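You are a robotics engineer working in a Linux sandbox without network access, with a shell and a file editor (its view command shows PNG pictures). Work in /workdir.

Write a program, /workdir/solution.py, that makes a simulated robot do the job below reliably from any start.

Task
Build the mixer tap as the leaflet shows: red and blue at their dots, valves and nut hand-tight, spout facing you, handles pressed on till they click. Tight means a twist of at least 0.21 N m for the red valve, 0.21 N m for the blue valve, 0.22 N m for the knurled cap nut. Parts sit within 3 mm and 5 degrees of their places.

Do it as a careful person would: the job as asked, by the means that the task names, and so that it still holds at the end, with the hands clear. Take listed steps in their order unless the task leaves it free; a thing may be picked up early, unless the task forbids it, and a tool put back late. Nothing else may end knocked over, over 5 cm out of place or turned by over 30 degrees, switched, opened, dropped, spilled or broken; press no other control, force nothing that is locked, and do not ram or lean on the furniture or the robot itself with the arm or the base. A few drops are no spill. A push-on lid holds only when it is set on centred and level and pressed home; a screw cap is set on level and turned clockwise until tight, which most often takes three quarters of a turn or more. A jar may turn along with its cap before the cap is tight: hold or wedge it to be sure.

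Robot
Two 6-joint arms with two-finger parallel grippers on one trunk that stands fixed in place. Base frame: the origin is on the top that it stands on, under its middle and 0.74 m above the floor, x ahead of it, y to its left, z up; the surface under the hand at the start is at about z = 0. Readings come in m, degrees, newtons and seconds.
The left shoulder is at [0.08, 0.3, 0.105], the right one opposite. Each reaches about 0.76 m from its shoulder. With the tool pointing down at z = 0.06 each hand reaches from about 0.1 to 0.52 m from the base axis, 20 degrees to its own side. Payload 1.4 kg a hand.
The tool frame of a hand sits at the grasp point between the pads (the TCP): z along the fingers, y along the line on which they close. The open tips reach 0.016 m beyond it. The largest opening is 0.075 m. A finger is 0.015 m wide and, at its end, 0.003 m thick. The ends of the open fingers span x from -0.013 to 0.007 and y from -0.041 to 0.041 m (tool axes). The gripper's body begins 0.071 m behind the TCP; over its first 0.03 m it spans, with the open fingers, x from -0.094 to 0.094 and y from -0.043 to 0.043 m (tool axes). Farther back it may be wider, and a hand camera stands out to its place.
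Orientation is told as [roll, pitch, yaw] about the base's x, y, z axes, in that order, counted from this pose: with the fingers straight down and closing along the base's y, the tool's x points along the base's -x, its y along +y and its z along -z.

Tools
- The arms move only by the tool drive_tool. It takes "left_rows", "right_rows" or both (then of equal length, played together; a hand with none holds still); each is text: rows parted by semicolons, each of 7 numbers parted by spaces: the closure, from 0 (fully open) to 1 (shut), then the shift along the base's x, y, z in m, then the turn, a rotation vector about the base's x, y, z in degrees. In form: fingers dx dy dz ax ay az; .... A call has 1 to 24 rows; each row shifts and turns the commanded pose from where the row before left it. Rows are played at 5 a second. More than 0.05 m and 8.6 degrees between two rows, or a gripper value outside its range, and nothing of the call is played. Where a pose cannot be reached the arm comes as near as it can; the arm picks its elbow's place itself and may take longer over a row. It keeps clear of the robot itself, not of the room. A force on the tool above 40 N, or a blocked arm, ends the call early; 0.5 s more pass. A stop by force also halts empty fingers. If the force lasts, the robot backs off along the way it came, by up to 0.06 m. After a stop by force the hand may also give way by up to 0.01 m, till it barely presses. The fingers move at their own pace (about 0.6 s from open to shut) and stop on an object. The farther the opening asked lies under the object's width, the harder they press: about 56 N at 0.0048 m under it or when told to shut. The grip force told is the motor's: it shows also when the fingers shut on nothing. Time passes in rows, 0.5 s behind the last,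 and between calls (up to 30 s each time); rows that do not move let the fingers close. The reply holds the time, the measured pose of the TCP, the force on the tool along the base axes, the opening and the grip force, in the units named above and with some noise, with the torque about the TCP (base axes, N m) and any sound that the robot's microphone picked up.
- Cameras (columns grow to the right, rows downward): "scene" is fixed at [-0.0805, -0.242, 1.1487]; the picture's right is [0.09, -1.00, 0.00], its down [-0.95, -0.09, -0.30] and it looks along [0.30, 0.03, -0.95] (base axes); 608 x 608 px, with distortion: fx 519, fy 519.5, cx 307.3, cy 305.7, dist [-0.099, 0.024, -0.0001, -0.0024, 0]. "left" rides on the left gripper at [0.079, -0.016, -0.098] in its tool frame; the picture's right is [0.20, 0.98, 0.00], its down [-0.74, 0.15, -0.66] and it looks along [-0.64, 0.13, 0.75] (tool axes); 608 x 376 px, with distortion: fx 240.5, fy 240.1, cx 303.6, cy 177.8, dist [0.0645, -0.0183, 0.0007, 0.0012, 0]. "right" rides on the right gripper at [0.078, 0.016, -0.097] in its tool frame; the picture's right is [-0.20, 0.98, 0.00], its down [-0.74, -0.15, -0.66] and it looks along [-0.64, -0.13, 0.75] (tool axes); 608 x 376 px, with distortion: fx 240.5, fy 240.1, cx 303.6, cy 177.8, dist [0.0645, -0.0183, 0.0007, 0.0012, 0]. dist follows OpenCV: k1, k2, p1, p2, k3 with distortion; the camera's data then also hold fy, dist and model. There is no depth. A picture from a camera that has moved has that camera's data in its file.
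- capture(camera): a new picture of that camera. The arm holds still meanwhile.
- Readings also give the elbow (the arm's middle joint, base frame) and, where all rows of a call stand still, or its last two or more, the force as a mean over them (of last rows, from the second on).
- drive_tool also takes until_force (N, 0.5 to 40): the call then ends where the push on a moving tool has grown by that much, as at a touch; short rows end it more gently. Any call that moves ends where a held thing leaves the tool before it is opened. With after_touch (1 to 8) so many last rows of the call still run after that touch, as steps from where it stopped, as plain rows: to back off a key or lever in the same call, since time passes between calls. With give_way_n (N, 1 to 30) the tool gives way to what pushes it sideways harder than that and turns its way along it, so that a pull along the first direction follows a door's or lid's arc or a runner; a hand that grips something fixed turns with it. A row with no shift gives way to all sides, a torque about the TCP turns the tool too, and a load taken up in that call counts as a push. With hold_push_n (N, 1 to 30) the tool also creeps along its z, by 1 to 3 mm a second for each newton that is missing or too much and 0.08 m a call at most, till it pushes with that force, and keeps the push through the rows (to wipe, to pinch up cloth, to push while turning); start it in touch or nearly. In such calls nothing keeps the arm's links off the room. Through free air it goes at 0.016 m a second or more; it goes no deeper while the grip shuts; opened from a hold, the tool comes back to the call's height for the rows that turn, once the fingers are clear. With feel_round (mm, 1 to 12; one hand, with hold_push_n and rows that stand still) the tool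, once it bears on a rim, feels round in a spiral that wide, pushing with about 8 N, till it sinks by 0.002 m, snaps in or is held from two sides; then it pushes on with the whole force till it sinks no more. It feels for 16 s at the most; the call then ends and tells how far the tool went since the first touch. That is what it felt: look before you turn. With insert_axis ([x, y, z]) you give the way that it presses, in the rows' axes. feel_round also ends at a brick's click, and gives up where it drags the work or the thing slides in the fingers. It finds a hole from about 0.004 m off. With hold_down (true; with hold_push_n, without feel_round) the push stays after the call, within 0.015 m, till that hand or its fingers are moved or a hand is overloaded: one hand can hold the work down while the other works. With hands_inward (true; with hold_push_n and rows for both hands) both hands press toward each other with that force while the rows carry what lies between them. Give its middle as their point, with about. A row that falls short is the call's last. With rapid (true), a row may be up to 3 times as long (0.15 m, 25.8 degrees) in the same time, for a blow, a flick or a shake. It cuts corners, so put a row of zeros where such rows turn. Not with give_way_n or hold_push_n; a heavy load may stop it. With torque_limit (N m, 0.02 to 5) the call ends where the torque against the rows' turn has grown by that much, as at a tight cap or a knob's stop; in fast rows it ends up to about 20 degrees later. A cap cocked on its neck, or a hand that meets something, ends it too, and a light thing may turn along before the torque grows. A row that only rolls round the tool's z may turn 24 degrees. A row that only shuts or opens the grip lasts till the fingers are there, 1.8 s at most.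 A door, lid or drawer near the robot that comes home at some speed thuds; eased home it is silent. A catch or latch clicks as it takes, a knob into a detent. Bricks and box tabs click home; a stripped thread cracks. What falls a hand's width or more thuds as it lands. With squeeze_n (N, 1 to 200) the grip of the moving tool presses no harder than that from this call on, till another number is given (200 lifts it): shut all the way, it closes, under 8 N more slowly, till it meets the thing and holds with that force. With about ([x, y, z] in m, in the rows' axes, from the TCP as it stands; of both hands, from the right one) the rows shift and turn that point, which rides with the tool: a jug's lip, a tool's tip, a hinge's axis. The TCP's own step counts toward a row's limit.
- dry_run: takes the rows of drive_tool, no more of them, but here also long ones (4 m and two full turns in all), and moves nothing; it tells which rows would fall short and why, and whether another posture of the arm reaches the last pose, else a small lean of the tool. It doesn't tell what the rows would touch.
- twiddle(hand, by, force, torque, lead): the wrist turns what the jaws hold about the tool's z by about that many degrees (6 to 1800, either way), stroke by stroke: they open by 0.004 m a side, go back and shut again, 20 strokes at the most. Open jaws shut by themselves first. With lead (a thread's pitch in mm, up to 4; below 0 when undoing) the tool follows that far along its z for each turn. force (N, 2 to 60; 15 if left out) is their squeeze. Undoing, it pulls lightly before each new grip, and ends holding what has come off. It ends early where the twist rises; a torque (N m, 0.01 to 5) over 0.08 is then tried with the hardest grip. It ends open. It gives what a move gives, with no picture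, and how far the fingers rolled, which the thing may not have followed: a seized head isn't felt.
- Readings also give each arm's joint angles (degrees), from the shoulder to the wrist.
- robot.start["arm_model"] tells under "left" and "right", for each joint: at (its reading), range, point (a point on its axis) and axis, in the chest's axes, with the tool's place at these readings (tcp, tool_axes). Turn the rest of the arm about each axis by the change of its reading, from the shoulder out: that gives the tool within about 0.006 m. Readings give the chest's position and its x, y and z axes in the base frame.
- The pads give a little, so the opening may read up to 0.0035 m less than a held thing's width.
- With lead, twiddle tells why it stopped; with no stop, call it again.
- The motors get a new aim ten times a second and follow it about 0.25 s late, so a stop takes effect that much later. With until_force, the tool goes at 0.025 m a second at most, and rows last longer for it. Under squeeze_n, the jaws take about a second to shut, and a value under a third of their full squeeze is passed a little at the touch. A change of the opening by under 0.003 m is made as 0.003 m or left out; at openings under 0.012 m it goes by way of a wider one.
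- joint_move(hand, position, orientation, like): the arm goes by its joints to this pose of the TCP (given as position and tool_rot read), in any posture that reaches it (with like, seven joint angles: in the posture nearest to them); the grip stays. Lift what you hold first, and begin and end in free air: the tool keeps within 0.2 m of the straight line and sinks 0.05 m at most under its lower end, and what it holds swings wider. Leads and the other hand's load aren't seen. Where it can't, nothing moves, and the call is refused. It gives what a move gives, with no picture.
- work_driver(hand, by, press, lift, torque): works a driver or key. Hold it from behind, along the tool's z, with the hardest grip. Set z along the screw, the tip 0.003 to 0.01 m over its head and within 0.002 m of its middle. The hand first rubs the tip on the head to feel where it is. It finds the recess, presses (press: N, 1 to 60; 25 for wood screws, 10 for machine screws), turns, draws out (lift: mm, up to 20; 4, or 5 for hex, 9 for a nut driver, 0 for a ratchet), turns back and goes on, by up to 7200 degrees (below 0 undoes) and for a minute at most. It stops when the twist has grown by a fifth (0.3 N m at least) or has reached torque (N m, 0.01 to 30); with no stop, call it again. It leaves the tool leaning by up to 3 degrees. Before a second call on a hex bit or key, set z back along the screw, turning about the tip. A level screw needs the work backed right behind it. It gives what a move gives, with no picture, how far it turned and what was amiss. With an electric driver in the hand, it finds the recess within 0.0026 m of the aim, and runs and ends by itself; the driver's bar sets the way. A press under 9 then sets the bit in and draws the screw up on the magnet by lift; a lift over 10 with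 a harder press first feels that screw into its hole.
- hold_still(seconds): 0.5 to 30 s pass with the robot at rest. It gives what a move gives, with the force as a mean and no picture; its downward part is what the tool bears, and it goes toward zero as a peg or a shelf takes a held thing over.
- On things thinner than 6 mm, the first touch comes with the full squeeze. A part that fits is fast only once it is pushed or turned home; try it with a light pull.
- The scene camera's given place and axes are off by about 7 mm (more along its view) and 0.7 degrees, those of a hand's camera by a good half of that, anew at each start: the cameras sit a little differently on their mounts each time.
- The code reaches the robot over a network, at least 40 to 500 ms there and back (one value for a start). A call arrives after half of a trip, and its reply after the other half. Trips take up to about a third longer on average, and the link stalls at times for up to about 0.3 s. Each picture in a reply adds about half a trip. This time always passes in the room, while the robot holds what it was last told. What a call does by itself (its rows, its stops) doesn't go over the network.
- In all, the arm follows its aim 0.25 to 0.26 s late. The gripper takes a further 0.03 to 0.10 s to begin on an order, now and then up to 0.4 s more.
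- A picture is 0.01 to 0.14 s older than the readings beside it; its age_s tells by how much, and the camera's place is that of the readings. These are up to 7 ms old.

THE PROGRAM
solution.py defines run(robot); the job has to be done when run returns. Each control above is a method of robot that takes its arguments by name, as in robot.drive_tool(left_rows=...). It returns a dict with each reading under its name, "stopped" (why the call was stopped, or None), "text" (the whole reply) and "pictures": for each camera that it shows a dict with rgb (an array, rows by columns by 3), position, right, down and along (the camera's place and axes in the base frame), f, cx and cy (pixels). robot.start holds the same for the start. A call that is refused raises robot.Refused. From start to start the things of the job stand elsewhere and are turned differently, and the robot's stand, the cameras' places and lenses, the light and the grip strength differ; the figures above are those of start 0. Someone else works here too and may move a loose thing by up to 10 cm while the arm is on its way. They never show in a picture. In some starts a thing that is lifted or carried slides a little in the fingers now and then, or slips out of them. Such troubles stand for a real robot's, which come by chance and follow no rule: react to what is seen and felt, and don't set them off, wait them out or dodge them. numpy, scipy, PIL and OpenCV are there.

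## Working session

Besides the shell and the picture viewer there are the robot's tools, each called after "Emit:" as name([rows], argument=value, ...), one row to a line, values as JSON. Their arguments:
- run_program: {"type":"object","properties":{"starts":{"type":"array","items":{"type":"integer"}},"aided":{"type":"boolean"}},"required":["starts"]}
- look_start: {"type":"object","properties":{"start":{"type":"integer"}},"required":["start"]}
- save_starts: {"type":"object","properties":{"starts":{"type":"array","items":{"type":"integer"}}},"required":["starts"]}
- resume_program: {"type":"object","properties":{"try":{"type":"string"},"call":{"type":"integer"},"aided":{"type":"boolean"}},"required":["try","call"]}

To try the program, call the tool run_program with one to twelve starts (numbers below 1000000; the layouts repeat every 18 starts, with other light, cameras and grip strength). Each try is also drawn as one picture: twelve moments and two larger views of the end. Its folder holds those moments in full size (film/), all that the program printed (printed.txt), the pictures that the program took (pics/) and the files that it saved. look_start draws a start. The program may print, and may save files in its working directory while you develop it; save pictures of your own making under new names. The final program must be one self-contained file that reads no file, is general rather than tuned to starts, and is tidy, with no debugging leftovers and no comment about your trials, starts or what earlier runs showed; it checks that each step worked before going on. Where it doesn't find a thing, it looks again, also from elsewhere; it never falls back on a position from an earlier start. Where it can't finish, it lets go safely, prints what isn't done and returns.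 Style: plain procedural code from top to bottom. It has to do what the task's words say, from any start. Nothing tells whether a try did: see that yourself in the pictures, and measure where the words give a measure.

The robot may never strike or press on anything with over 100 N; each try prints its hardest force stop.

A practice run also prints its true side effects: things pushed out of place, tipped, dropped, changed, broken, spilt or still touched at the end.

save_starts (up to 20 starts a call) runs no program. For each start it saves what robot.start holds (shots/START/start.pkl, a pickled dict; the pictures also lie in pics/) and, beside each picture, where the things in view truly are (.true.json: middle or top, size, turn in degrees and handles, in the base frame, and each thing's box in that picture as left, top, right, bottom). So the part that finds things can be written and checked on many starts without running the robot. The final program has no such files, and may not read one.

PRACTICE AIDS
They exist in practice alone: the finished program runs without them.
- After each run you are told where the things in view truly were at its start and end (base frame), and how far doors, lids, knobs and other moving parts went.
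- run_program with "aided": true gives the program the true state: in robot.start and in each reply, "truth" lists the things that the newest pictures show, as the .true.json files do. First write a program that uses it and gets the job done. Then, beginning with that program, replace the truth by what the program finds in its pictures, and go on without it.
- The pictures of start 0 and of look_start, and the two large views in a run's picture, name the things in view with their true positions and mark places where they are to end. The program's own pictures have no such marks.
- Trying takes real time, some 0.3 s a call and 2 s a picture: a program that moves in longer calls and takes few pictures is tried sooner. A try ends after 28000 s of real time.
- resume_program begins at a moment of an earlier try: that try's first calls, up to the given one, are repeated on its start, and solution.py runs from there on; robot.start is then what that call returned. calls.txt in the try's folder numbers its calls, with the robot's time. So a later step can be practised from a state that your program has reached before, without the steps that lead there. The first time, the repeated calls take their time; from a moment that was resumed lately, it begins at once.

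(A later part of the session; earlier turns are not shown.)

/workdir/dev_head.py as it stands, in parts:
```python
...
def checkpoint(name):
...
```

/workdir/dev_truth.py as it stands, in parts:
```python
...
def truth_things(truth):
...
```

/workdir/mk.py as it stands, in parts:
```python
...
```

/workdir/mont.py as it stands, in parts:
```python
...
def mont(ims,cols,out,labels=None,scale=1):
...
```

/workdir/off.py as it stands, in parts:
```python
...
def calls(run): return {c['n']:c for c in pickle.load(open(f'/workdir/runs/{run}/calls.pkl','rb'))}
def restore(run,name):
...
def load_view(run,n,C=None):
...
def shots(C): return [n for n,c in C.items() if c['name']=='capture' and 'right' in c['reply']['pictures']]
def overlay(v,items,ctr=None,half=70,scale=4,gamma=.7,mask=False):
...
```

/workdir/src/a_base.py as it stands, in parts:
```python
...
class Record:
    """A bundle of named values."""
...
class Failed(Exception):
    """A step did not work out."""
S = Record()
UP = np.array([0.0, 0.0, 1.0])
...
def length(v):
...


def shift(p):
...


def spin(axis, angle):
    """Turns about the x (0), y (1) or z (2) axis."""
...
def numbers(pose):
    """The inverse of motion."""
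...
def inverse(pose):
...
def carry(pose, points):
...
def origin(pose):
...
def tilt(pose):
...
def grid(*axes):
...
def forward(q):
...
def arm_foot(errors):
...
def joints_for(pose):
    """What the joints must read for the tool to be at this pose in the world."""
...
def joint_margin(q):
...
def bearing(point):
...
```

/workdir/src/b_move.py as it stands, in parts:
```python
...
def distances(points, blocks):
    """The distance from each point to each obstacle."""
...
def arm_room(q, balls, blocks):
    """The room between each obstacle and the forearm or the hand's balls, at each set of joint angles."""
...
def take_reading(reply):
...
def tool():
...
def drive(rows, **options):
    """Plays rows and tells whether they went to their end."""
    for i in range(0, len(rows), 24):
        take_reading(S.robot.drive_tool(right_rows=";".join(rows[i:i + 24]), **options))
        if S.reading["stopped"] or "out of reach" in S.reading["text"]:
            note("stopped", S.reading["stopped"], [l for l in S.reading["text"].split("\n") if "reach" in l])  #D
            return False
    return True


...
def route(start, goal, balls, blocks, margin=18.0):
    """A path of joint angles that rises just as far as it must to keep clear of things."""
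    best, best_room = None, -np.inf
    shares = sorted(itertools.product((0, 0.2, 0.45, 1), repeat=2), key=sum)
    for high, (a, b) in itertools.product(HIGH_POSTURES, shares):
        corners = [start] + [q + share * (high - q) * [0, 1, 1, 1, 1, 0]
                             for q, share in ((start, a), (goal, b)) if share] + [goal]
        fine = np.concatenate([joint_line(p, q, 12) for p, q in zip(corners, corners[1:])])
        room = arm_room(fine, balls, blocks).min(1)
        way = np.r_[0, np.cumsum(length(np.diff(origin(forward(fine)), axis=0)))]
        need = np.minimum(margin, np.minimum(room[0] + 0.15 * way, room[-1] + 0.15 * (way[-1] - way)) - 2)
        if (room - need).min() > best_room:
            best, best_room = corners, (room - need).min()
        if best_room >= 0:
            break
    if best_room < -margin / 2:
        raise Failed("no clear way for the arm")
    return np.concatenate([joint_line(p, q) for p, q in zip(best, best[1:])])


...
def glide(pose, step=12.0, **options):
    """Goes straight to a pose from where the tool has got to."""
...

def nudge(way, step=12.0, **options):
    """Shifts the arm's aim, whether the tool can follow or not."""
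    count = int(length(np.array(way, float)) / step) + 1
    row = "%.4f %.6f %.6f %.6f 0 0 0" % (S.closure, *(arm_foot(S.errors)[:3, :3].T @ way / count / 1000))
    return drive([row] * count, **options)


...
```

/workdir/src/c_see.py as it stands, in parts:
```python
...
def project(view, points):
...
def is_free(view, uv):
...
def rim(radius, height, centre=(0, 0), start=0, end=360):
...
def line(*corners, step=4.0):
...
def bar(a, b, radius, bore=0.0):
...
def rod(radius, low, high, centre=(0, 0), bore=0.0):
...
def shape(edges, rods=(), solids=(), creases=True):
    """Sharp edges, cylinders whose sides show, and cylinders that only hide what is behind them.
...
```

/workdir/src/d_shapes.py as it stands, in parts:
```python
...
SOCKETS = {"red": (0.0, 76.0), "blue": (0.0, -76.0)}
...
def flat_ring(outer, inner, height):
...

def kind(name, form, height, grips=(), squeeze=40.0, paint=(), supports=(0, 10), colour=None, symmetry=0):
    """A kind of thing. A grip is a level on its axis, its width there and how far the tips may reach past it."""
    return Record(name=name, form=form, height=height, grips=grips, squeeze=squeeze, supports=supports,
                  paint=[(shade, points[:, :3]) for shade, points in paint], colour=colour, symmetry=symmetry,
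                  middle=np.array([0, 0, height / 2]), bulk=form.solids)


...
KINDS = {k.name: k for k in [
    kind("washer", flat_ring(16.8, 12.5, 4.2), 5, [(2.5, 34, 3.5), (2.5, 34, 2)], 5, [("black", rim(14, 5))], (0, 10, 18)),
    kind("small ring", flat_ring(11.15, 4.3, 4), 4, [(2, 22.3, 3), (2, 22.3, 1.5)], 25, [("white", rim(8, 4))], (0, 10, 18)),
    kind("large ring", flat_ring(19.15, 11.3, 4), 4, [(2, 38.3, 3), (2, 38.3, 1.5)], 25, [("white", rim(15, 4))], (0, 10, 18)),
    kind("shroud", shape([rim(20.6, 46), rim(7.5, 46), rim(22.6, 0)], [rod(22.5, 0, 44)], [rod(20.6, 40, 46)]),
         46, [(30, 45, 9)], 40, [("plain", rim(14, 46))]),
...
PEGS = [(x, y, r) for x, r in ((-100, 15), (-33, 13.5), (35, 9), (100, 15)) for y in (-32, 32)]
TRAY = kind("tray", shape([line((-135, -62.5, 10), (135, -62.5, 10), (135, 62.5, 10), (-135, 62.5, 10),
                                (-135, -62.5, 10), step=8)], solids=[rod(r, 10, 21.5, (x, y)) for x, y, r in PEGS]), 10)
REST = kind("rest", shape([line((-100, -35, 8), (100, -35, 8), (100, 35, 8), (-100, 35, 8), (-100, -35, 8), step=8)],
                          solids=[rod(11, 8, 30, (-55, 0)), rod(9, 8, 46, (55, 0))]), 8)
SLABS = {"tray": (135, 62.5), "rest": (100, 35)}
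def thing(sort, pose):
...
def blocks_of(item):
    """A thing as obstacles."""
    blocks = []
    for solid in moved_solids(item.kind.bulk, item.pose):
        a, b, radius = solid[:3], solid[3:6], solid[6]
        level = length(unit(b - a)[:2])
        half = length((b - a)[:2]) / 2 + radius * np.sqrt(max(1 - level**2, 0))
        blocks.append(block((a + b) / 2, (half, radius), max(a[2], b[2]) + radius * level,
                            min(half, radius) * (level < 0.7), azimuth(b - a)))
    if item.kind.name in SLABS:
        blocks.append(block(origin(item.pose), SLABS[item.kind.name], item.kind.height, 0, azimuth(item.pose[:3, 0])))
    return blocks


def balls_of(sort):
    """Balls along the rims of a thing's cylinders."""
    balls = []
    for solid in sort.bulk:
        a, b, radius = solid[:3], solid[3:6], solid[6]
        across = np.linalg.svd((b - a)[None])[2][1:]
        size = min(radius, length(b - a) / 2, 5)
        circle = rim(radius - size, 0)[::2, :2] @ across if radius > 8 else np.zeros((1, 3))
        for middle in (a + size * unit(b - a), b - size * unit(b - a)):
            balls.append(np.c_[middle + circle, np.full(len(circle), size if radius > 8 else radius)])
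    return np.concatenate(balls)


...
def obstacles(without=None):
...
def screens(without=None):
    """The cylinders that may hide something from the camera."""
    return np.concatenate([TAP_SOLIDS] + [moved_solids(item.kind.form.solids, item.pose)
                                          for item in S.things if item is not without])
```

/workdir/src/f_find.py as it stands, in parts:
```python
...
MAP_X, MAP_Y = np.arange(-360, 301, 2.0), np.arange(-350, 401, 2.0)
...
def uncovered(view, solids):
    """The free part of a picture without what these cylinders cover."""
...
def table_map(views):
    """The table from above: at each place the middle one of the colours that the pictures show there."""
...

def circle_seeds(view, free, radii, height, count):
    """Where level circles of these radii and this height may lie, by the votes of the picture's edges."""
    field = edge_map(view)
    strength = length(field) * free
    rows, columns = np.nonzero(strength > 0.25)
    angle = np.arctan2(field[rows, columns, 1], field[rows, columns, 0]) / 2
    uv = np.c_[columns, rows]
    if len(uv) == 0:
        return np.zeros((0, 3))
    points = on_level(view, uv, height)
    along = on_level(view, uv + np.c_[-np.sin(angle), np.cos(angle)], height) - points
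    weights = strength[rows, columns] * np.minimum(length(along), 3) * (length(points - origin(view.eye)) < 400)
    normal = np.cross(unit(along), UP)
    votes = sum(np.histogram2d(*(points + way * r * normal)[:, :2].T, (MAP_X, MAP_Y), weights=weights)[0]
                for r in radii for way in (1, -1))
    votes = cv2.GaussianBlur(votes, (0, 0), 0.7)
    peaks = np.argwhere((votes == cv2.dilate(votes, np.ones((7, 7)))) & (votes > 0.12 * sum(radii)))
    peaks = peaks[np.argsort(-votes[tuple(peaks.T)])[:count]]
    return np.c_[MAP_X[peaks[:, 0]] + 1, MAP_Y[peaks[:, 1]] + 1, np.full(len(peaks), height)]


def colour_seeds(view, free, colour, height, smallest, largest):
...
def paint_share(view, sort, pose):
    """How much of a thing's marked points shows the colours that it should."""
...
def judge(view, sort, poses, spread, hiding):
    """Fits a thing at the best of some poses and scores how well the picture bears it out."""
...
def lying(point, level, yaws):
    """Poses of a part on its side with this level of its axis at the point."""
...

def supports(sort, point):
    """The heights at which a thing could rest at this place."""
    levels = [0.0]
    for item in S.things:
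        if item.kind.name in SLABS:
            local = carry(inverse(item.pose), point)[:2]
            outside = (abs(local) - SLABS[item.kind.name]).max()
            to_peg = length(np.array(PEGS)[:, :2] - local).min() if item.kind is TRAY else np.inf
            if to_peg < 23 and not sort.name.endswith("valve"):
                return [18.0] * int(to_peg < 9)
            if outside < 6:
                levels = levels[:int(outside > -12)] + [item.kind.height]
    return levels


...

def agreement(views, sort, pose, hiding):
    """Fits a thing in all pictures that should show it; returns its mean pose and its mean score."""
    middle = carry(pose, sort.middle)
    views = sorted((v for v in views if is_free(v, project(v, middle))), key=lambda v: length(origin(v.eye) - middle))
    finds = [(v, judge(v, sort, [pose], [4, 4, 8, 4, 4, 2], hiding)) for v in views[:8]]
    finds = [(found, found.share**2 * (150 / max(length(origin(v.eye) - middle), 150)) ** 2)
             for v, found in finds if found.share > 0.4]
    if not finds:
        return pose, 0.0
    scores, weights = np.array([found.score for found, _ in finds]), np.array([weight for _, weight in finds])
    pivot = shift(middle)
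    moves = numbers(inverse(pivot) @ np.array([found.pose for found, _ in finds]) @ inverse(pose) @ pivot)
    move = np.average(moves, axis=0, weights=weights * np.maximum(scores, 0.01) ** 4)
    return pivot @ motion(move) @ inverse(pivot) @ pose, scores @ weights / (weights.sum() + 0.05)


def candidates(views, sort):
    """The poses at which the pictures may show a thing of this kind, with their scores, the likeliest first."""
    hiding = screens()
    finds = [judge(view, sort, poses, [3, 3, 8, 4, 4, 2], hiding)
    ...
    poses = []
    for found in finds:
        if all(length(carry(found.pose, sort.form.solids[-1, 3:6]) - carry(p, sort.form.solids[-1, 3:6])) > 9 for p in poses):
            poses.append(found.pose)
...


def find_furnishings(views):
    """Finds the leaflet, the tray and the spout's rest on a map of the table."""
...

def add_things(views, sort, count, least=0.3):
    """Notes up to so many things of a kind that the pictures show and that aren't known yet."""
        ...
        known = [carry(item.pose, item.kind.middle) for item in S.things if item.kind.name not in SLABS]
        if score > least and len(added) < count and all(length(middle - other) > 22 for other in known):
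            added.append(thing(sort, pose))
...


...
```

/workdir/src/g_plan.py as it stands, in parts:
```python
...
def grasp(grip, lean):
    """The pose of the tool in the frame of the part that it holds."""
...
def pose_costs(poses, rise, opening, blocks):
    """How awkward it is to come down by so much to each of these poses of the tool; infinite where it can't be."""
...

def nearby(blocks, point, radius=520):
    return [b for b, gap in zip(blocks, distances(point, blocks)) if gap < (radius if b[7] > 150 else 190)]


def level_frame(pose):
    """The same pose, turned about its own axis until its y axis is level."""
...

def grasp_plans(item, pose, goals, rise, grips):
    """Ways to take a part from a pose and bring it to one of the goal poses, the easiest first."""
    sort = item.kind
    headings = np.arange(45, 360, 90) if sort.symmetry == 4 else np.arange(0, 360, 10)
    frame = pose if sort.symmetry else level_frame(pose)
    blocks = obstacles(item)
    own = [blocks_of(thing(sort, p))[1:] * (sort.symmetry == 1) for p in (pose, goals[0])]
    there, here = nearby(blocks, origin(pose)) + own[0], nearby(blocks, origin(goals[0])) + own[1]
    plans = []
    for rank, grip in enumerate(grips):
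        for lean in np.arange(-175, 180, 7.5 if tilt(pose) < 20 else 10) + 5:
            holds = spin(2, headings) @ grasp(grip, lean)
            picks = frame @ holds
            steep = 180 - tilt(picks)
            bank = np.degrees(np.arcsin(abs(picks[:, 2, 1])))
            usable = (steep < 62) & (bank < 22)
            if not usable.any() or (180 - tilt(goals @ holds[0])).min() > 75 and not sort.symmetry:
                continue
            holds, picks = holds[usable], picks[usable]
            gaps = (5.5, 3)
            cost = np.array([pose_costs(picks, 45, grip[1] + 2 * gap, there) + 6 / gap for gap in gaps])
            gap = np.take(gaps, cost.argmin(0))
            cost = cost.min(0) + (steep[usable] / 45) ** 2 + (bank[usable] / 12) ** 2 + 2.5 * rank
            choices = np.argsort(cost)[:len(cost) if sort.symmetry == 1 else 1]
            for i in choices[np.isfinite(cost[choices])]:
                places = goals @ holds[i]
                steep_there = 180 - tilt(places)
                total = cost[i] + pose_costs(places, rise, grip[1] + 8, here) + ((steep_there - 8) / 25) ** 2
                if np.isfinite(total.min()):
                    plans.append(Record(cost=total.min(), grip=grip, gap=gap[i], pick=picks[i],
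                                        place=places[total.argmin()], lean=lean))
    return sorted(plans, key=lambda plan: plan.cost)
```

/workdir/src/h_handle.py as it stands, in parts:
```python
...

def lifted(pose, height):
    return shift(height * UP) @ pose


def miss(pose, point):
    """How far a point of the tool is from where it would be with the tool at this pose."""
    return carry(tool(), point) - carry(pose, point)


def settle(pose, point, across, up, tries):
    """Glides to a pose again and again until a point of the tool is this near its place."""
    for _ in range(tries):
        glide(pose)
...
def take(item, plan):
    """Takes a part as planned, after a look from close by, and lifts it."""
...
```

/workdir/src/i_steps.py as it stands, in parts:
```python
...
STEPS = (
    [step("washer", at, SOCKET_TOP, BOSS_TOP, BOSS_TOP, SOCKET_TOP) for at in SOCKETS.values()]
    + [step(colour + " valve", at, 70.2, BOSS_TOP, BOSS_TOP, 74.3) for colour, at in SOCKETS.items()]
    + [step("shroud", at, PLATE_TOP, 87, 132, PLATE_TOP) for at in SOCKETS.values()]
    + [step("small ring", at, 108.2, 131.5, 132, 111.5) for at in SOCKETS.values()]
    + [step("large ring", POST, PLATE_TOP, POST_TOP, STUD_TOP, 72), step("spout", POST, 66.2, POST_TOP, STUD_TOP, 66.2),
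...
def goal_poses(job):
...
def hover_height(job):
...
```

```bash
cd /workdir
cat > t.py <<'E'
exec(open('off.py').read());exec(open('dev_truth.py').read())
LOG=io.StringIO()
for run,name in (('019_start5','small ring'),('019_start7','small ring'),('019_start7','washer'),('019_start12','washer')):
    restore(run,'sur');C=calls(run);vs=[load_view(run,n,C) for n in shots(C)]
    print(run,[(i.kind.name,numbers(i.pose)[2:5].round()) for i in S.things if i.kind.name in (name,'tray')])
    S.things=[i for i in S.things if i.kind.name!=name]
    print([(origin(p).round(),round(s,2)) for p,s in candidates(vs,KINDS[name])])
restore('019_start7','cal');C=calls('019_start7');vs=[load_view('019_start7',n,C) for n in shots(C)];a=table_map(vs)[0]
restore('019_start12','cal');C=calls('019_start12');vs=[load_view('019_start12',n,C) for n in shots(C)];b=table_map(vs)[0]
mont([x[::-1,::-1].astype('uint8') for x in (a,b)],2,'v/a.png',None,1.7)
E
python t.py
```

```text
019_start5 [('tray', array([  0.,  10., 240.])), ('small ring', array([ -0.,  45., 209.]))]
[(array([ 46., 209.,  16.]), np.float64(0.84))]
019_start7 [('tray', array([ -4., -28., 212.])), ('small ring', array([  0.,   5., 178.]))]
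[(array([  5., 178.,  16.]), np.float64(0.85))]
019_start7 [('tray', array([ -4., -28., 212.])), ('washer', array([  -0., -131.,  187.]))]
[(array([-131.,  187.,   19.]), np.float64(0.81)), (array([129., 343.,  -1.]), np.float64(0.33)), (array([-100., -229.,   -1.]), np.float64(0.26)), (array([-129.,  348.,   -0.]), np.float64(0.24)), (array([-124.,  328.,   -0.]), np.float64(0.24)), (array([  62., -155.,    0.]), np.float64(0.19)), (array([ 80., 140.,  11.]), np.float64(0.02))]
019_start12 [('tray', array([  0.,  10., 242.])), ('washer', array([  0., 132., 343.]))]
[(array([132., 343.,   0.]), np.float64(0.34)), (array([-21., 204.,  16.]), np.float64(0.27)), (array([  38., -112.,    0.]), np.float64(0.22)), (array([-121., -237.,   -1.]), np.float64(0.21)), (array([-262.,   65.,    0.]), np.float64(0.16)), (array([ 99., -90.,   1.]), np.float64(0.16)), (array([-93.,  99.,   0.]), np.float64(0.16))]
```

View /workdir/v/a.png

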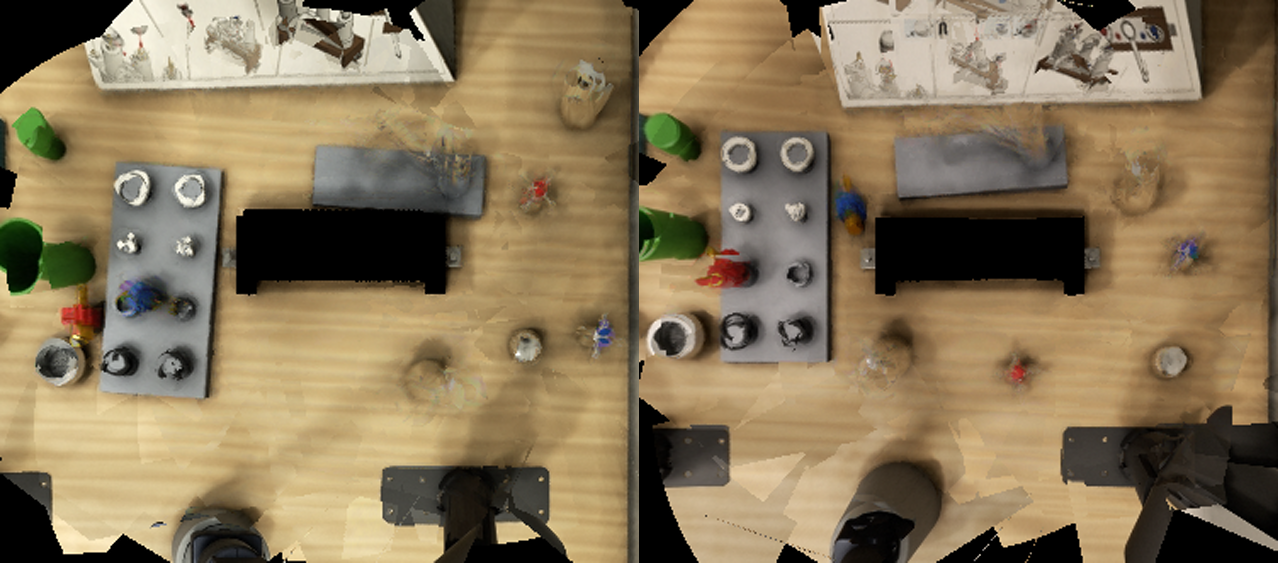

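```bash
cd /workdir && cat > t.py <<'E'
exec(open('off.py').read());exec(open('dev_truth.py').read())
LOG=io.StringIO();ims=[]
for run,name,p in (('019_start12','washer',(-90,208,18)),('019_start5','small ring',(45,272,18)),('019_start7','washer',(-126,251,18))):
    restore(run,'sur');C=calls(run);vs=[load_view(run,n,C) for n in shots(C)];sort=KINDS[name];p=np.array(p,float)
    S.things=[i for i in S.things if i.kind.name!=name];hid=screens();k=0
    for v in vs:
        if not is_free(v,project(v,p)) or length(origin(v.eye)-p)>330: continue
        f=judge(v,sort,[shift(p)],[3,3,8,4,4,2],hid)
        top=sort.form.edges[0,2];radii=np.unique(length(sort.form.edges[sort.form.edges[:,2]==top,:2]).round(1))
        sd=circle_seeds(v,uncovered(v,hid),radii,18+top,10)
        print(run,v.call,'d %.0f'%length(origin(v.eye)-p),'score %.2f share %.2f paint %.2f'%(f.score,f.share,paint_share(v,sort,f.pose)),origin(f.pose)-p,'seed rank',np.flatnonzero(length((sd-p)[:,:2])<8))
        if k<4: ims.append(overlay(v,[(sort.form,f.pose,hid)],p,40,3.5));k+=1
mont(ims,4,'v/a.png')
E
python t.py
```

```text
019_start12 33 d 307 score 0.89 share 0.79 paint 1.00 [-0.05  0.45  0.66] seed rank []
019_start12 37 d 297 score 0.87 share 0.80 paint 1.00 [-0.44  0.81  0.8 ] seed rank [6]
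019_start12 39 d 251 score 0.84 share 0.80 paint 1.00 [ 2.11 -0.98  2.3 ] seed rank []
019_start5 43 d 312 score 0.95 share 0.76 paint 1.00 [-1.19  0.86 -0.97] seed rank [4]
```

View /workdir/v/a.png

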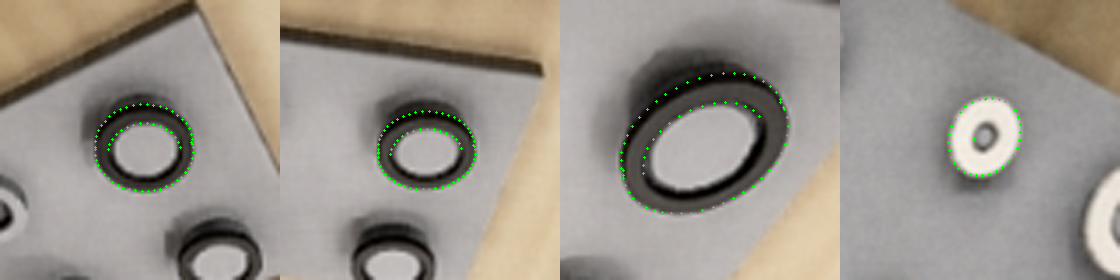

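```bash
cd /workdir && python - <<'E'
import re
def sub(f,a,b,n=1):
    s=open(f).read();assert a in s,(f,a);open(f,'w').write(s.replace(a,b,n))
# seeds
sub('src/f_find.py','''def circle_seeds(view, free, radii, height, count):
    """Where level circles of these radii and this height may lie, by the votes of the picture's edges."""''','''def circle_seeds(view, free, radii, height):
    """Where level circles of these radii and this height may lie, by the votes of the picture's edges."""''')
sub('src/f_find.py','peaks = peaks[np.argsort(-votes[tuple(peaks.T)])[:count]]','peaks = peaks[np.argsort(-votes[tuple(peaks.T)])[:60]]')
s=open('src/f_find.py').read()
a=s.index('def supports(');b=s.index('def agreement(')
s=s[:a]+'''def supports(point):
    """The heights at which a thing could rest at this place."""
    if not (MAP_X[0] < point[0] < MAP_X[-1] and MAP_Y[0] < point[1] < 325) or distances(point, S.leaflet).min() < 0:
        return []
    levels = [0]
    for item in S.things:
        if item.kind.name in SLABS:
            outside = (abs(carry(inverse(item.pose), point)[:2]) - SLABS[item.kind.name]).max()
            if outside < 6:
                levels = levels[:int(outside > -12)] + [item.kind.height]
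    return levels


def guesses(view, free, sort):
    """Groups of poses, one group for each place in the picture where such a thing may be."""
    groups = []
    for support in sort.supports:
        if sort.name.endswith("valve"):
            found = [lying(point, 25, np.arange(0, 360, 12))
                     for point in colour_seeds(view, free, sort.colour, support + 15.3, 9, 30)]
            found += [[shift(point - 25 * UP)] for point in colour_seeds(view, free, sort.colour, support + 25, 9, 30)]
        elif sort.name.endswith("handle"):
            found = [shift(point - 28 * UP) @ spin(2, np.arange(0, 90, 8))
                     for point in colour_seeds(view, free, sort.colour, support + 28, 4, 12)]
        else:
            found = [shift(point - sort.top * UP) @ spin(2, np.arange(0, 360, 7 if sort.symmetry else 360))
                     for point in circle_seeds(view, free, sort.radii, support + sort.top)]
        groups += [poses for poses in found if support in supports(carry(poses[0], sort.middle))][:4]
    pegs = [carry(item.pose, [x, y, PEG_SEAT]) for item in S.things if item.kind is TRAY for x, y, _ in PEGS]
    return groups + [[shift(peg)] for peg in pegs if sort.height < 6 and is_free(view, project(view, peg))]


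'''+s[b:]
s=s.replace('def add_things(views, sort, count, least=0.3):','def add_things(views, sort, count):').replace('if score > least and','if score > sort.least and')
open('src/f_find.py','w').write(s)

s=open('src/d_shapes.py').read()
a=s.index('def kind(');b=s.index('PEGS = ')
s=s[:a]+'''def kind(name, form, height, grips=(), paint=(), squeeze=200, supports=(0, 10), colour=None, symmetry=0):
    """A kind of thing. A grip is a level on its axis, its width there and how far the tips may reach past it."""
    top = form.edges[0, 2]
    return Record(name=name, form=form, height=height, grips=grips, squeeze=squeeze, supports=supports,
                  paint=[(shade, points[:, :3]) for shade, points in paint], colour=colour, symmetry=symmetry,
                  middle=np.array([0, 0, height / 2]), least=0.45 if height < 6 else 0.3, top=top,
                  radii=np.unique(length(form.edges[form.edges[:, 2] == top, :2]).round(1)))


SPOKES = [bar((9 * x, 9 * y, 20.3), (25 * x, 25 * y, 20.3), 2.7) for x, y in ((1, 0), (0, 1), (-1, 0), (0, -1))]
TUBE_PATH = [(18, 19), (40, 26), (80, 60), (105, 62), (117, 50), (117, 30)]
TUBE = [bar((a[0], 0, a[1]), (b[0], 0, b[1]), 7.5) for a, b in zip(TUBE_PATH, TUBE_PATH[1:])]
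VALVE = shape([rim(8.4, 0), rim(14.9, 16.1), rim(14.9, 33.7), rim(7, 37.7), rim(3.6, 62)],
              [rod(8.4, 0, 16.1), rod(15.1, 16.1, 33.7), rod(7, 33.7, 37.7), rod(3.7, 37.7, 62)])
SHROUD = shape([rim(20.6, 46), rim(7.5, 46), rim(22.6, 0)], [rod(22.5, 0, 44)], [rod(20.6, 40, 46)])
SPOUT = shape([rim(18, 49.5), rim(11.3, 49.5), rim(18, 0)], [rod(18, 0, 49.5)] + TUBE)
NUT = shape([rim(15.5, 19.3), rim(17.7, 0)], [rod(17.7, 0, 16)], [rod(15, 15, 19.3), rod(6, 18, 22)])
HANDLE = shape([rim(8.4, 27.9), rim(10.9, 0)], [rod(10.9, 0, 17)] + SPOKES, [rod(10.9, 16, 25), rod(8.4, 24, 27.9)])
KINDS = {k.name: k for k in [
    *[kind(colour + " valve", VALVE, 62, [(26, 30, 5), (8, 17, 5), (50, 7.5, 4)],
           [(colour, rim(10, 25)), ("brass", line((0, 0, 46), (0, 0, 60), step=2))], colour=colour) for colour in SOCKETS],
    kind("large ring", flat_ring(19.15, 11.3, 4), 4, [(2, 37.5, 3), (2, 37.5, 1.5)], [("white", rim(15, 4))]),
    kind("small ring", flat_ring(11.15, 4.3, 4), 4, [(2, 22, 3), (2, 22, 1.5)], [("white", rim(8, 4))]),
    kind("washer", flat_ring(16.8, 12.5, 4.2), 5, [(2.5, 34, 3.5), (2.5, 34, 2)], [("black", rim(14, 5))], squeeze=5),
    kind("spout", SPOUT, 49.5, [(34, 36, 12)], [("plain", rim(14.5, 49.5))], supports=(0, 8), symmetry=1),
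    *[kind(colour + " handle", HANDLE, 28, [(20, 22, 4.5)], [(colour, rim(5, 28))], colour=colour, symmetry=4)
      for colour in SOCKETS],
    kind("shroud", SHROUD, 46, [(30, 45, 9)], [("plain", rim(14, 46))]),
    kind("nut", NUT, 22, [(10, 36, 5.5)], [("plain", np.r_[rim(4, 21.5), rim(11, 20.5)])])]}

PEG_SEAT = 18.0
'''+s[b:]
s=s.replace('item.kind.bulk','item.kind.form.solids').replace('sort.bulk','sort.form.solids')
s=s.replace('solids=[rod(11, 8, 30, (-55, 0)), rod(9, 8, 46, (55, 0))]), 8)','solids=[rod(11, 8, 46, (x, 0)) for x in (-63, -50, 50, 63)]), 8)')
open('src/d_shapes.py','w').write(s)

sub('src/b_move.py','''        take_reading(S.robot.drive_tool(right_rows=";".join(rows[i:i + 24]), **options))
''','''        try:
            take_reading(S.robot.drive_tool(right_rows=";".join(rows[i:i + 24]), **options))
        except S.robot.Refused as refusal:
            raise Failed("a move was refused: %s" % refusal)
''')
sub('src/b_move.py','''        room = arm_room(fine, balls, blocks).min(1)
        way = np.r_[0, np.cumsum(length(np.diff(origin(forward(fine)), axis=0)))]
''','''        room = arm_room(fine, balls, blocks)
        way = np.r_[0, np.cumsum(length(np.diff(origin(forward(fine)), axis=0)))][:, None]
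''')
sub('src/b_move.py','np.minimum(room[0] + 0.15 * way, room[-1] + 0.15 * (way[-1] - way)) - 2)','np.minimum(room[0] + 0.2 * way, room[-1] + 0.2 * (way[-1] - way)) - 3)')
sub('src/b_move.py','''def nudge(''','''def lifted(pose, height):
    return shift(height * UP) @ pose


def withdraw(height):
    """Lifts the hand, leaning it outward where the arm can't reach so high otherwise."""
    pivot = shift(origin(tool())) @ spin(2, bearing(origin(tool())))
    poses = lifted(pivot @ spin(1, -np.arange(0, 31, 3)) @ inverse(pivot) @ tool(), height)
    glide(poses[np.argmax(np.minimum(joint_margin(joints_for(poses)), 3))], 10)


def nudge(''')

s=open('src/g_plan.py').read()
a=s.index('def grasp_plans(')
s=s[:a]+'''def grasp_plans(item, pose, goals, rise, grips):
    """Ways to take a part from a pose and bring it to one of the goal poses, the easiest first."""
    sort = item.kind
    headings = np.arange(45, 360, 90) if sort.symmetry == 4 else np.arange(0, 360, 10)
    frame = pose if sort.symmetry else level_frame(pose)
    blocks = obstacles(item)
    own = [blocks_of(thing(sort, p))[1:] * (sort.symmetry == 1) for p in (pose, goals[0])]
    there, here = nearby(blocks, origin(pose)) + own[0], nearby(blocks, origin(goals[0])) + own[1]
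    plans = []
    for (rank, grip), lean in itertools.product(enumerate(grips), np.arange(-175, 180, 5)):
        holds = spin(2, headings) @ grasp(grip, lean)
        picks = frame @ holds
        steep, bank = 180 - tilt(picks), np.degrees(np.arcsin(abs(picks[:, 2, 1])))
        usable = (steep < 62) & (bank < 22) & (180 - tilt(goals @ holds[:, None]).max(1) < 75)
        if not usable.any():
            continue
        holds, picks, gaps = holds[usable], picks[usable], (5.5, 3)
        cost = np.array([pose_costs(picks, 45, grip[1] + 2 * gap, there) + 6 / gap for gap in gaps])
        gap = np.take(gaps, cost.argmin(0))
        cost = cost.min(0) + (steep[usable] / 45) ** 2 + (bank[usable] / 12) ** 2 + 2.5 * rank
        choices = np.argsort(cost)[:len(cost) if sort.symmetry == 1 else 1]
        for i in choices[np.isfinite(cost[choices])]:
            total = cost[i] + place_costs(goals @ holds[i], rise, grip, here)
            if np.isfinite(total.min()):
                plans.append(Record(cost=total.min(), item=item, grip=grip, gap=gap[i], pick=picks[i],
                                    goal=goals[total.argmin()], lean=lean))
    return sorted(plans, key=lambda plan: plan.cost)


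def free_spots(item, count):
    """Places on the table, well apart, where there is room to put a part down and to take it anew."""
    spots = grid(np.arange(-260, 161, 20), np.arange(-300, 301, 20), [0])
    room = distances(spots, obstacles(item)[1:]).min(1)
    reach = length(spots - origin(arm_foot(S.errors)))
    costs = np.clip(100 - room, 0, None) + 0.25 * abs(reach - 320) + 0.05 * length(spots - origin(item.pose))
    chosen = []
    for i in np.argsort(costs):
        if room[i] > 48 and len(chosen) < count and all(length(spots[i] - other) > 65 for other in chosen):
            chosen.append(spots[i])
    return chosen


def turning_plans(item, goals, rise):
    """Ways to lay a part down elsewhere such that it can be brought to a goal from there."""
    sort, layings, plans = item.kind, [], []
    for spot in free_spots(item, 6):
        yaws = bearing(spot) + 180 + np.array([0, -35, 35, -75, 75])
        for pose in lying(spot + sort.form.solids[:, 6].max() * UP, sort.middle[2], yaws):
            layings += [(plan.cost, pose) for plan in grasp_plans(item, pose, goals, rise, sort.grips[:1])[:1]]
    for later, pose in sorted(layings, key=lambda laying: laying[0])[:6]:
        for plan in grasp_plans(item, item.pose, pose @ spin(2, np.arange(0, 360, 10)), 40, sort.grips)[:1]:
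            plan.cost += later
            plans.append(plan)
    return sorted(plans, key=lambda plan: plan.cost)


'''
s=s.replace('''def nearby(''','''def place_costs(poses, rise, grip, blocks):
    return pose_costs(poses, rise, grip[1] + 8, blocks) + ((172 - tilt(poses)) / 25) ** 2


def nearby(''')
open('src/g_plan.py','w').write(s)
sub('src/h_handle.py','''def lifted(pose, height):
    return shift(height * UP) @ pose


''','')
E
cat > t.py <<'E'
exec(open('off.py').read());exec(open('dev_truth.py').read())
LOG=io.StringIO()
run=sys.argv[1]
restore(run,'cal');C=calls(run);vs=[load_view(run,n,C) for n in shots(C)]
T={}
for c in C.values():
    for t in c['reply'].get('truth') or []: T[(t['name'],tuple(t['centre']))]=t
TT=truth_things(T.values());t0=time.time()
find_furnishings(vs);o=[]
for sort in KINDS.values():
    n=sum(j.kind is sort for j in STEPS);got=add_things(vs,sort,n)
    o+=['MISSING '+sort.name]*(n-len(got))
    for i in got:
        p=carry(i.pose,sort.middle if sort.name!='spout' else [54.5,0,37]);d=min([length((t[1]-p)) for t in TT if t[0]==sort.name]+[999])
        if d>6: o.append('%s off %.0f %s'%(sort.name,d,p.round()))
S.unknown=0;S.robot=Record(count=max(C));os.chdir('runs/'+run);checkpoint('det')
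print(run,'%.0fs'%(time.time()-t0),o)
E
ls -d runs/008_start[01] runs/010_start[23469] runs/019* | xargs -n1 basename | tee runs/LAY | xargs -P2 -n1 python t.py
```

```text
008_start1 40s ['MISSING spout']
008_start0 42s []
010_start2 41s []
010_start3 46s []
010_start4 45s []
010_start6 41s []
010_start9 52s []
019_start10 50s []
019_start12 53s []
019_start11 56s ['spout off 7 [116.  35.  41.]']
019_start14 49s []
019_start13 55s ['spout off 6 [99. -6. 41.]']
019_start15 49s ['small ring off 8 [-31. 239.  13.]']
019_start16 52s []
019_start17 46s []
019_start5 48s ['MISSING red valve', 'spout off 6 [119. -90.  40.]']
019_start7 47s ['large ring off 7 [ 72. 175.  15.]']
019_start8 50s []
```

```bash
cd /workdir && sed -i 's/MAP_Y\[0\] < point\[1\] < 325/MAP_Y[0] < point[1] < 337/' src/f_find.py && python t.py 019_start5 && cp t.py d2.py && cat > p1.py <<'E'
exec(open('off.py').read())
LOG=io.StringIO()
run=sys.argv[1];restore(run,'det');o=[];t0=time.time()
for job in STEPS:
    items=[i for i in S.things if i.kind is job.kind and not i.fitted]
    if not items: o.append('none');continue
    G,rise=goal_poses(job),hover_height(job);grips=job.kind.grips[:2 if job.kind.height<6 else 1]
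    plans=sorted([p for i in items for p in grasp_plans(i,i.pose,G,rise,grips)[:1]],key=lambda p:p.cost)
    s='%s %s'%(job.kind.name[:1]+job.kind.name.split()[-1][:2],'%.0f/%d'%(plans[0].cost,plans[0].lean) if plans else 'X')
    if tilt(items[0].pose)>45:
        tp=turning_plans(items[0],G,rise);s+=' [turn %s]'%('%.0f g%d gap%d at %s'%(tp[0].cost,tp[0].grip[0],tp[0].gap,origin(tp[0].goal)[:2].round()) if tp else 'X')
    o.append(s);it=plans[0].item if plans else items[0];it.fitted=True;it.pose=shift(job.site+job.seat*UP)@spin(2,180)
print(run[9:],'%.0fs'%(time.time()-t0),' | '.join(o))
E
cat runs/LAY | xargs -P2 -n1 python p1.py
```

```text
019_start5 47s ['spout off 6 [119. -90.  40.]']
1 26s wwa 2/5 | wwa 2/5 | rva 11/65 [turn 10 g26 gap5 at [-230.  147.]] | bva 10/70 [turn 7 g26 gap5 at [-289.  110.]] | ssh 1/15 | ssh 2/15 | sri 6/10 | sri 6/10 | lri 2/10 | none | lri 2/15 | nnu 3/10 | rha 2/15 | bha 1/15
0 26s wwa 2/5 | wwa 2/10 | rva X [turn 14 g50 gap5 at [-126.   48.]] | bva 7/-50 [turn 7 g26 gap5 at [-105. -267.]] | ssh 2/20 | ssh 2/25 | sri 5/15 | sri 6/15 | lri 1/15 | ssp 2/20 | lri 2/15 | nnu 3/15 | rha 2/20 | bha 4/40
3 15s wwa 2/10 | wwa 2/15 | rva 2/20 | bva X [turn 13 g26 gap5 at [-267.   55.]] | ssh 2/20 | ssh 2/20 | sri 6/20 | sri 7/30 | lri 3/30 | ssp 2/20 | lri 4/35 | nnu 3/15 | rha X | bha 2/20
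2 27s wwa 2/10 | wwa 2/5 | rva 15/-60 [turn 13 g50 gap5 at [-192.  270.]] | bva 9/65 [turn 8 g26 gap5 at [-123.  -26.]] | ssh 2/20 | ssh 2/20 | sri 6/20 | sri 6/15 | lri 2/20 | ssp 2/20 | lri 3/25 | nnu 3/15 | rha 2/10 | bha 4/40
4 14s wwa 2/15 | wwa 2/20 | rva 2/20 | bva X [turn X] | ssh 2/20 | ssh 2/20 | sri 6/25 | sri 7/35 | lri 3/30 | ssp 2/20 | lri 5/40 | nnu X | rha 3/30 | bha 2/20
9 22s wwa 2/15 | wwa 2/20 | rva 8/-50 [turn 10 g26 gap5 at [-130.  109.]] | bva X [turn 14 g8 gap5 at [-189.  -35.]] | ssh 2/20 | ssh 2/20 | sri 6/30 | sri 8/35 | lri 3/30 | ssp 3/15 | lri 5/40 | nnu 10/45 | rha 2/20 | bha 2/25
6 25s wwa 2/10 | wwa 2/5 | rva 9/-50 [turn 12 g26 gap3 at [  45. -299.]] | bva 13/70 [turn 12 g26 gap3 at [-192.  290.]] | ssh 1/20 | ssh 2/20 | sri 6/15 | sri 6/20 | lri 2/20 | ssp 2/20 | lri 3/25 | nnu 3/10 | rha 2/20 | bha 2/20
10 13s wwa 2/10 | wwa 2/20 | rva 2/25 | bva X [turn X] | ssh 2/20 | ssh 8/50 | sri 6/25 | sri 7/35 | lri 3/30 | ssp 2/20 | lri 5/40 | nnu 3/15 | rha X | bha 2/20
11 22s wwa 3/15 | wwa 3/30 | rva 24/-70 [turn 15 g26 gap3 at [-133.   95.]] | bva 27/-75 [turn 14 g50 gap5 at [-80.  64.]] | ssh 2/25 | ssh 2/20 | sri 6/30 | sri 8/40 | lri 4/35 | ssp 3/20 | lri 6/45 | nnu 5/15 | rha 2/25 | bha 2/20
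12 14s wwa 2/10 | wwa 2/25 | rva 2/25 | bva 19/75 [turn 10 g26 gap5 at [-233.  -26.]] | ssh 1/20 | ssh 2/20 | sri 6/25 | sri 8/40 | lri 3/30 | ssp 2/15 | lri 4/40 | nnu 3/10 | rha 11/-10 | bha 2/15
13 14s wwa 2/10 | wwa 2/10 | rva 1/15 | bva 16/75 [turn 9 g26 gap5 at [-148. -170.]] | ssh 2/20 | ssh 2/20 | sri 6/15 | sri 6/20 | lri 2/20 | ssp 2/20 | lri 3/25 | nnu 3/15 | rha 2/20 | bha 2/30
14 21s wwa 2/10 | wwa 2/10 | rva 21/-75 [turn 10 g26 gap3 at [-191.  230.]] | bva X [turn 12 g50 gap5 at [-191.  230.]] | ssh 2/20 | ssh 2/20 | sri 6/15 | sri 6/25 | lri 2/25 | ssp 2/20 | lri 4/35 | nnu 3/25 | rha 2/20 | bha 2/20
15 22s wwa 2/10 | wwa 2/10 | rva 12/-60 [turn 10 g26 gap5 at [ -39. -223.]] | bva 8/-45 [turn 9 g26 gap3 at [ -39. -223.]] | ssh 2/20 | ssh 2/20 | sri 6/15 | sri 10/15 | lri 2/15 | ssp 2/20 | lri 2/15 | nnu 3/15 | rha 2/20 | bha 2/15
16 12s wwa 2/15 | wwa 3/25 | rva 3/30 | bva 19/75 [turn 15 g26 gap3 at [-244.  -21.]] | ssh 2/25 | ssh 3/20 | sri 7/30 | sri 8/45 | lri 4/35 | ssp 4/20 | lri 6/45 | nnu 4/10 | rha 2/20 | bha 2/20
17 13s wwa 2/10 | wwa 2/5 | rva 1/10 | bva X [turn 14 g50 gap5 at [-289.  132.]] | ssh 2/20 | ssh 2/25 | sri 6/15 | sri 6/15 | lri 2/15 | ssp 2/20 | lri 2/20 | nnu 6/30 | rha 2/20 | bha 3/35
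5 20s wwa 2/10 | wwa 2/10 | rva X [turn X] | bva 11/-55 [turn 11 g26 gap3 at [-213.  290.]] | ssh 2/30 | ssh 4/40 | sri 6/20 | sri 6/25 | lri 2/20 | ssp 2/20 | lri 3/30 | nnu 2/15 | rha 2/20 | bha 2/20
7 20s wwa 2/10 | wwa 2/15 | rva X [turn 14 g50 gap5 at [-95. -18.]] | bva 6/-40 [turn 8 g26 gap5 at [   9. -250.]] | ssh 2/25 | ssh 2/20 | sri 6/20 | sri 6/30 | lri 3/30 | ssp 2/20 | lri 6/25 | nnu 4/15 | rha 2/20 | bha 3/35
8 12s wwa 2/15 | wwa 2/20 | rva 2/25 | bva 16/-50 [turn 12 g8 gap5 at [-82. 145.]] | ssh 2/25 | ssh 2/20 | sri 7/30 | sri 7/35 | lri 3/30 | ssp 2/20 | lri 5/40 | nnu 5/15 | rha 2/20 | bha 4/40
```

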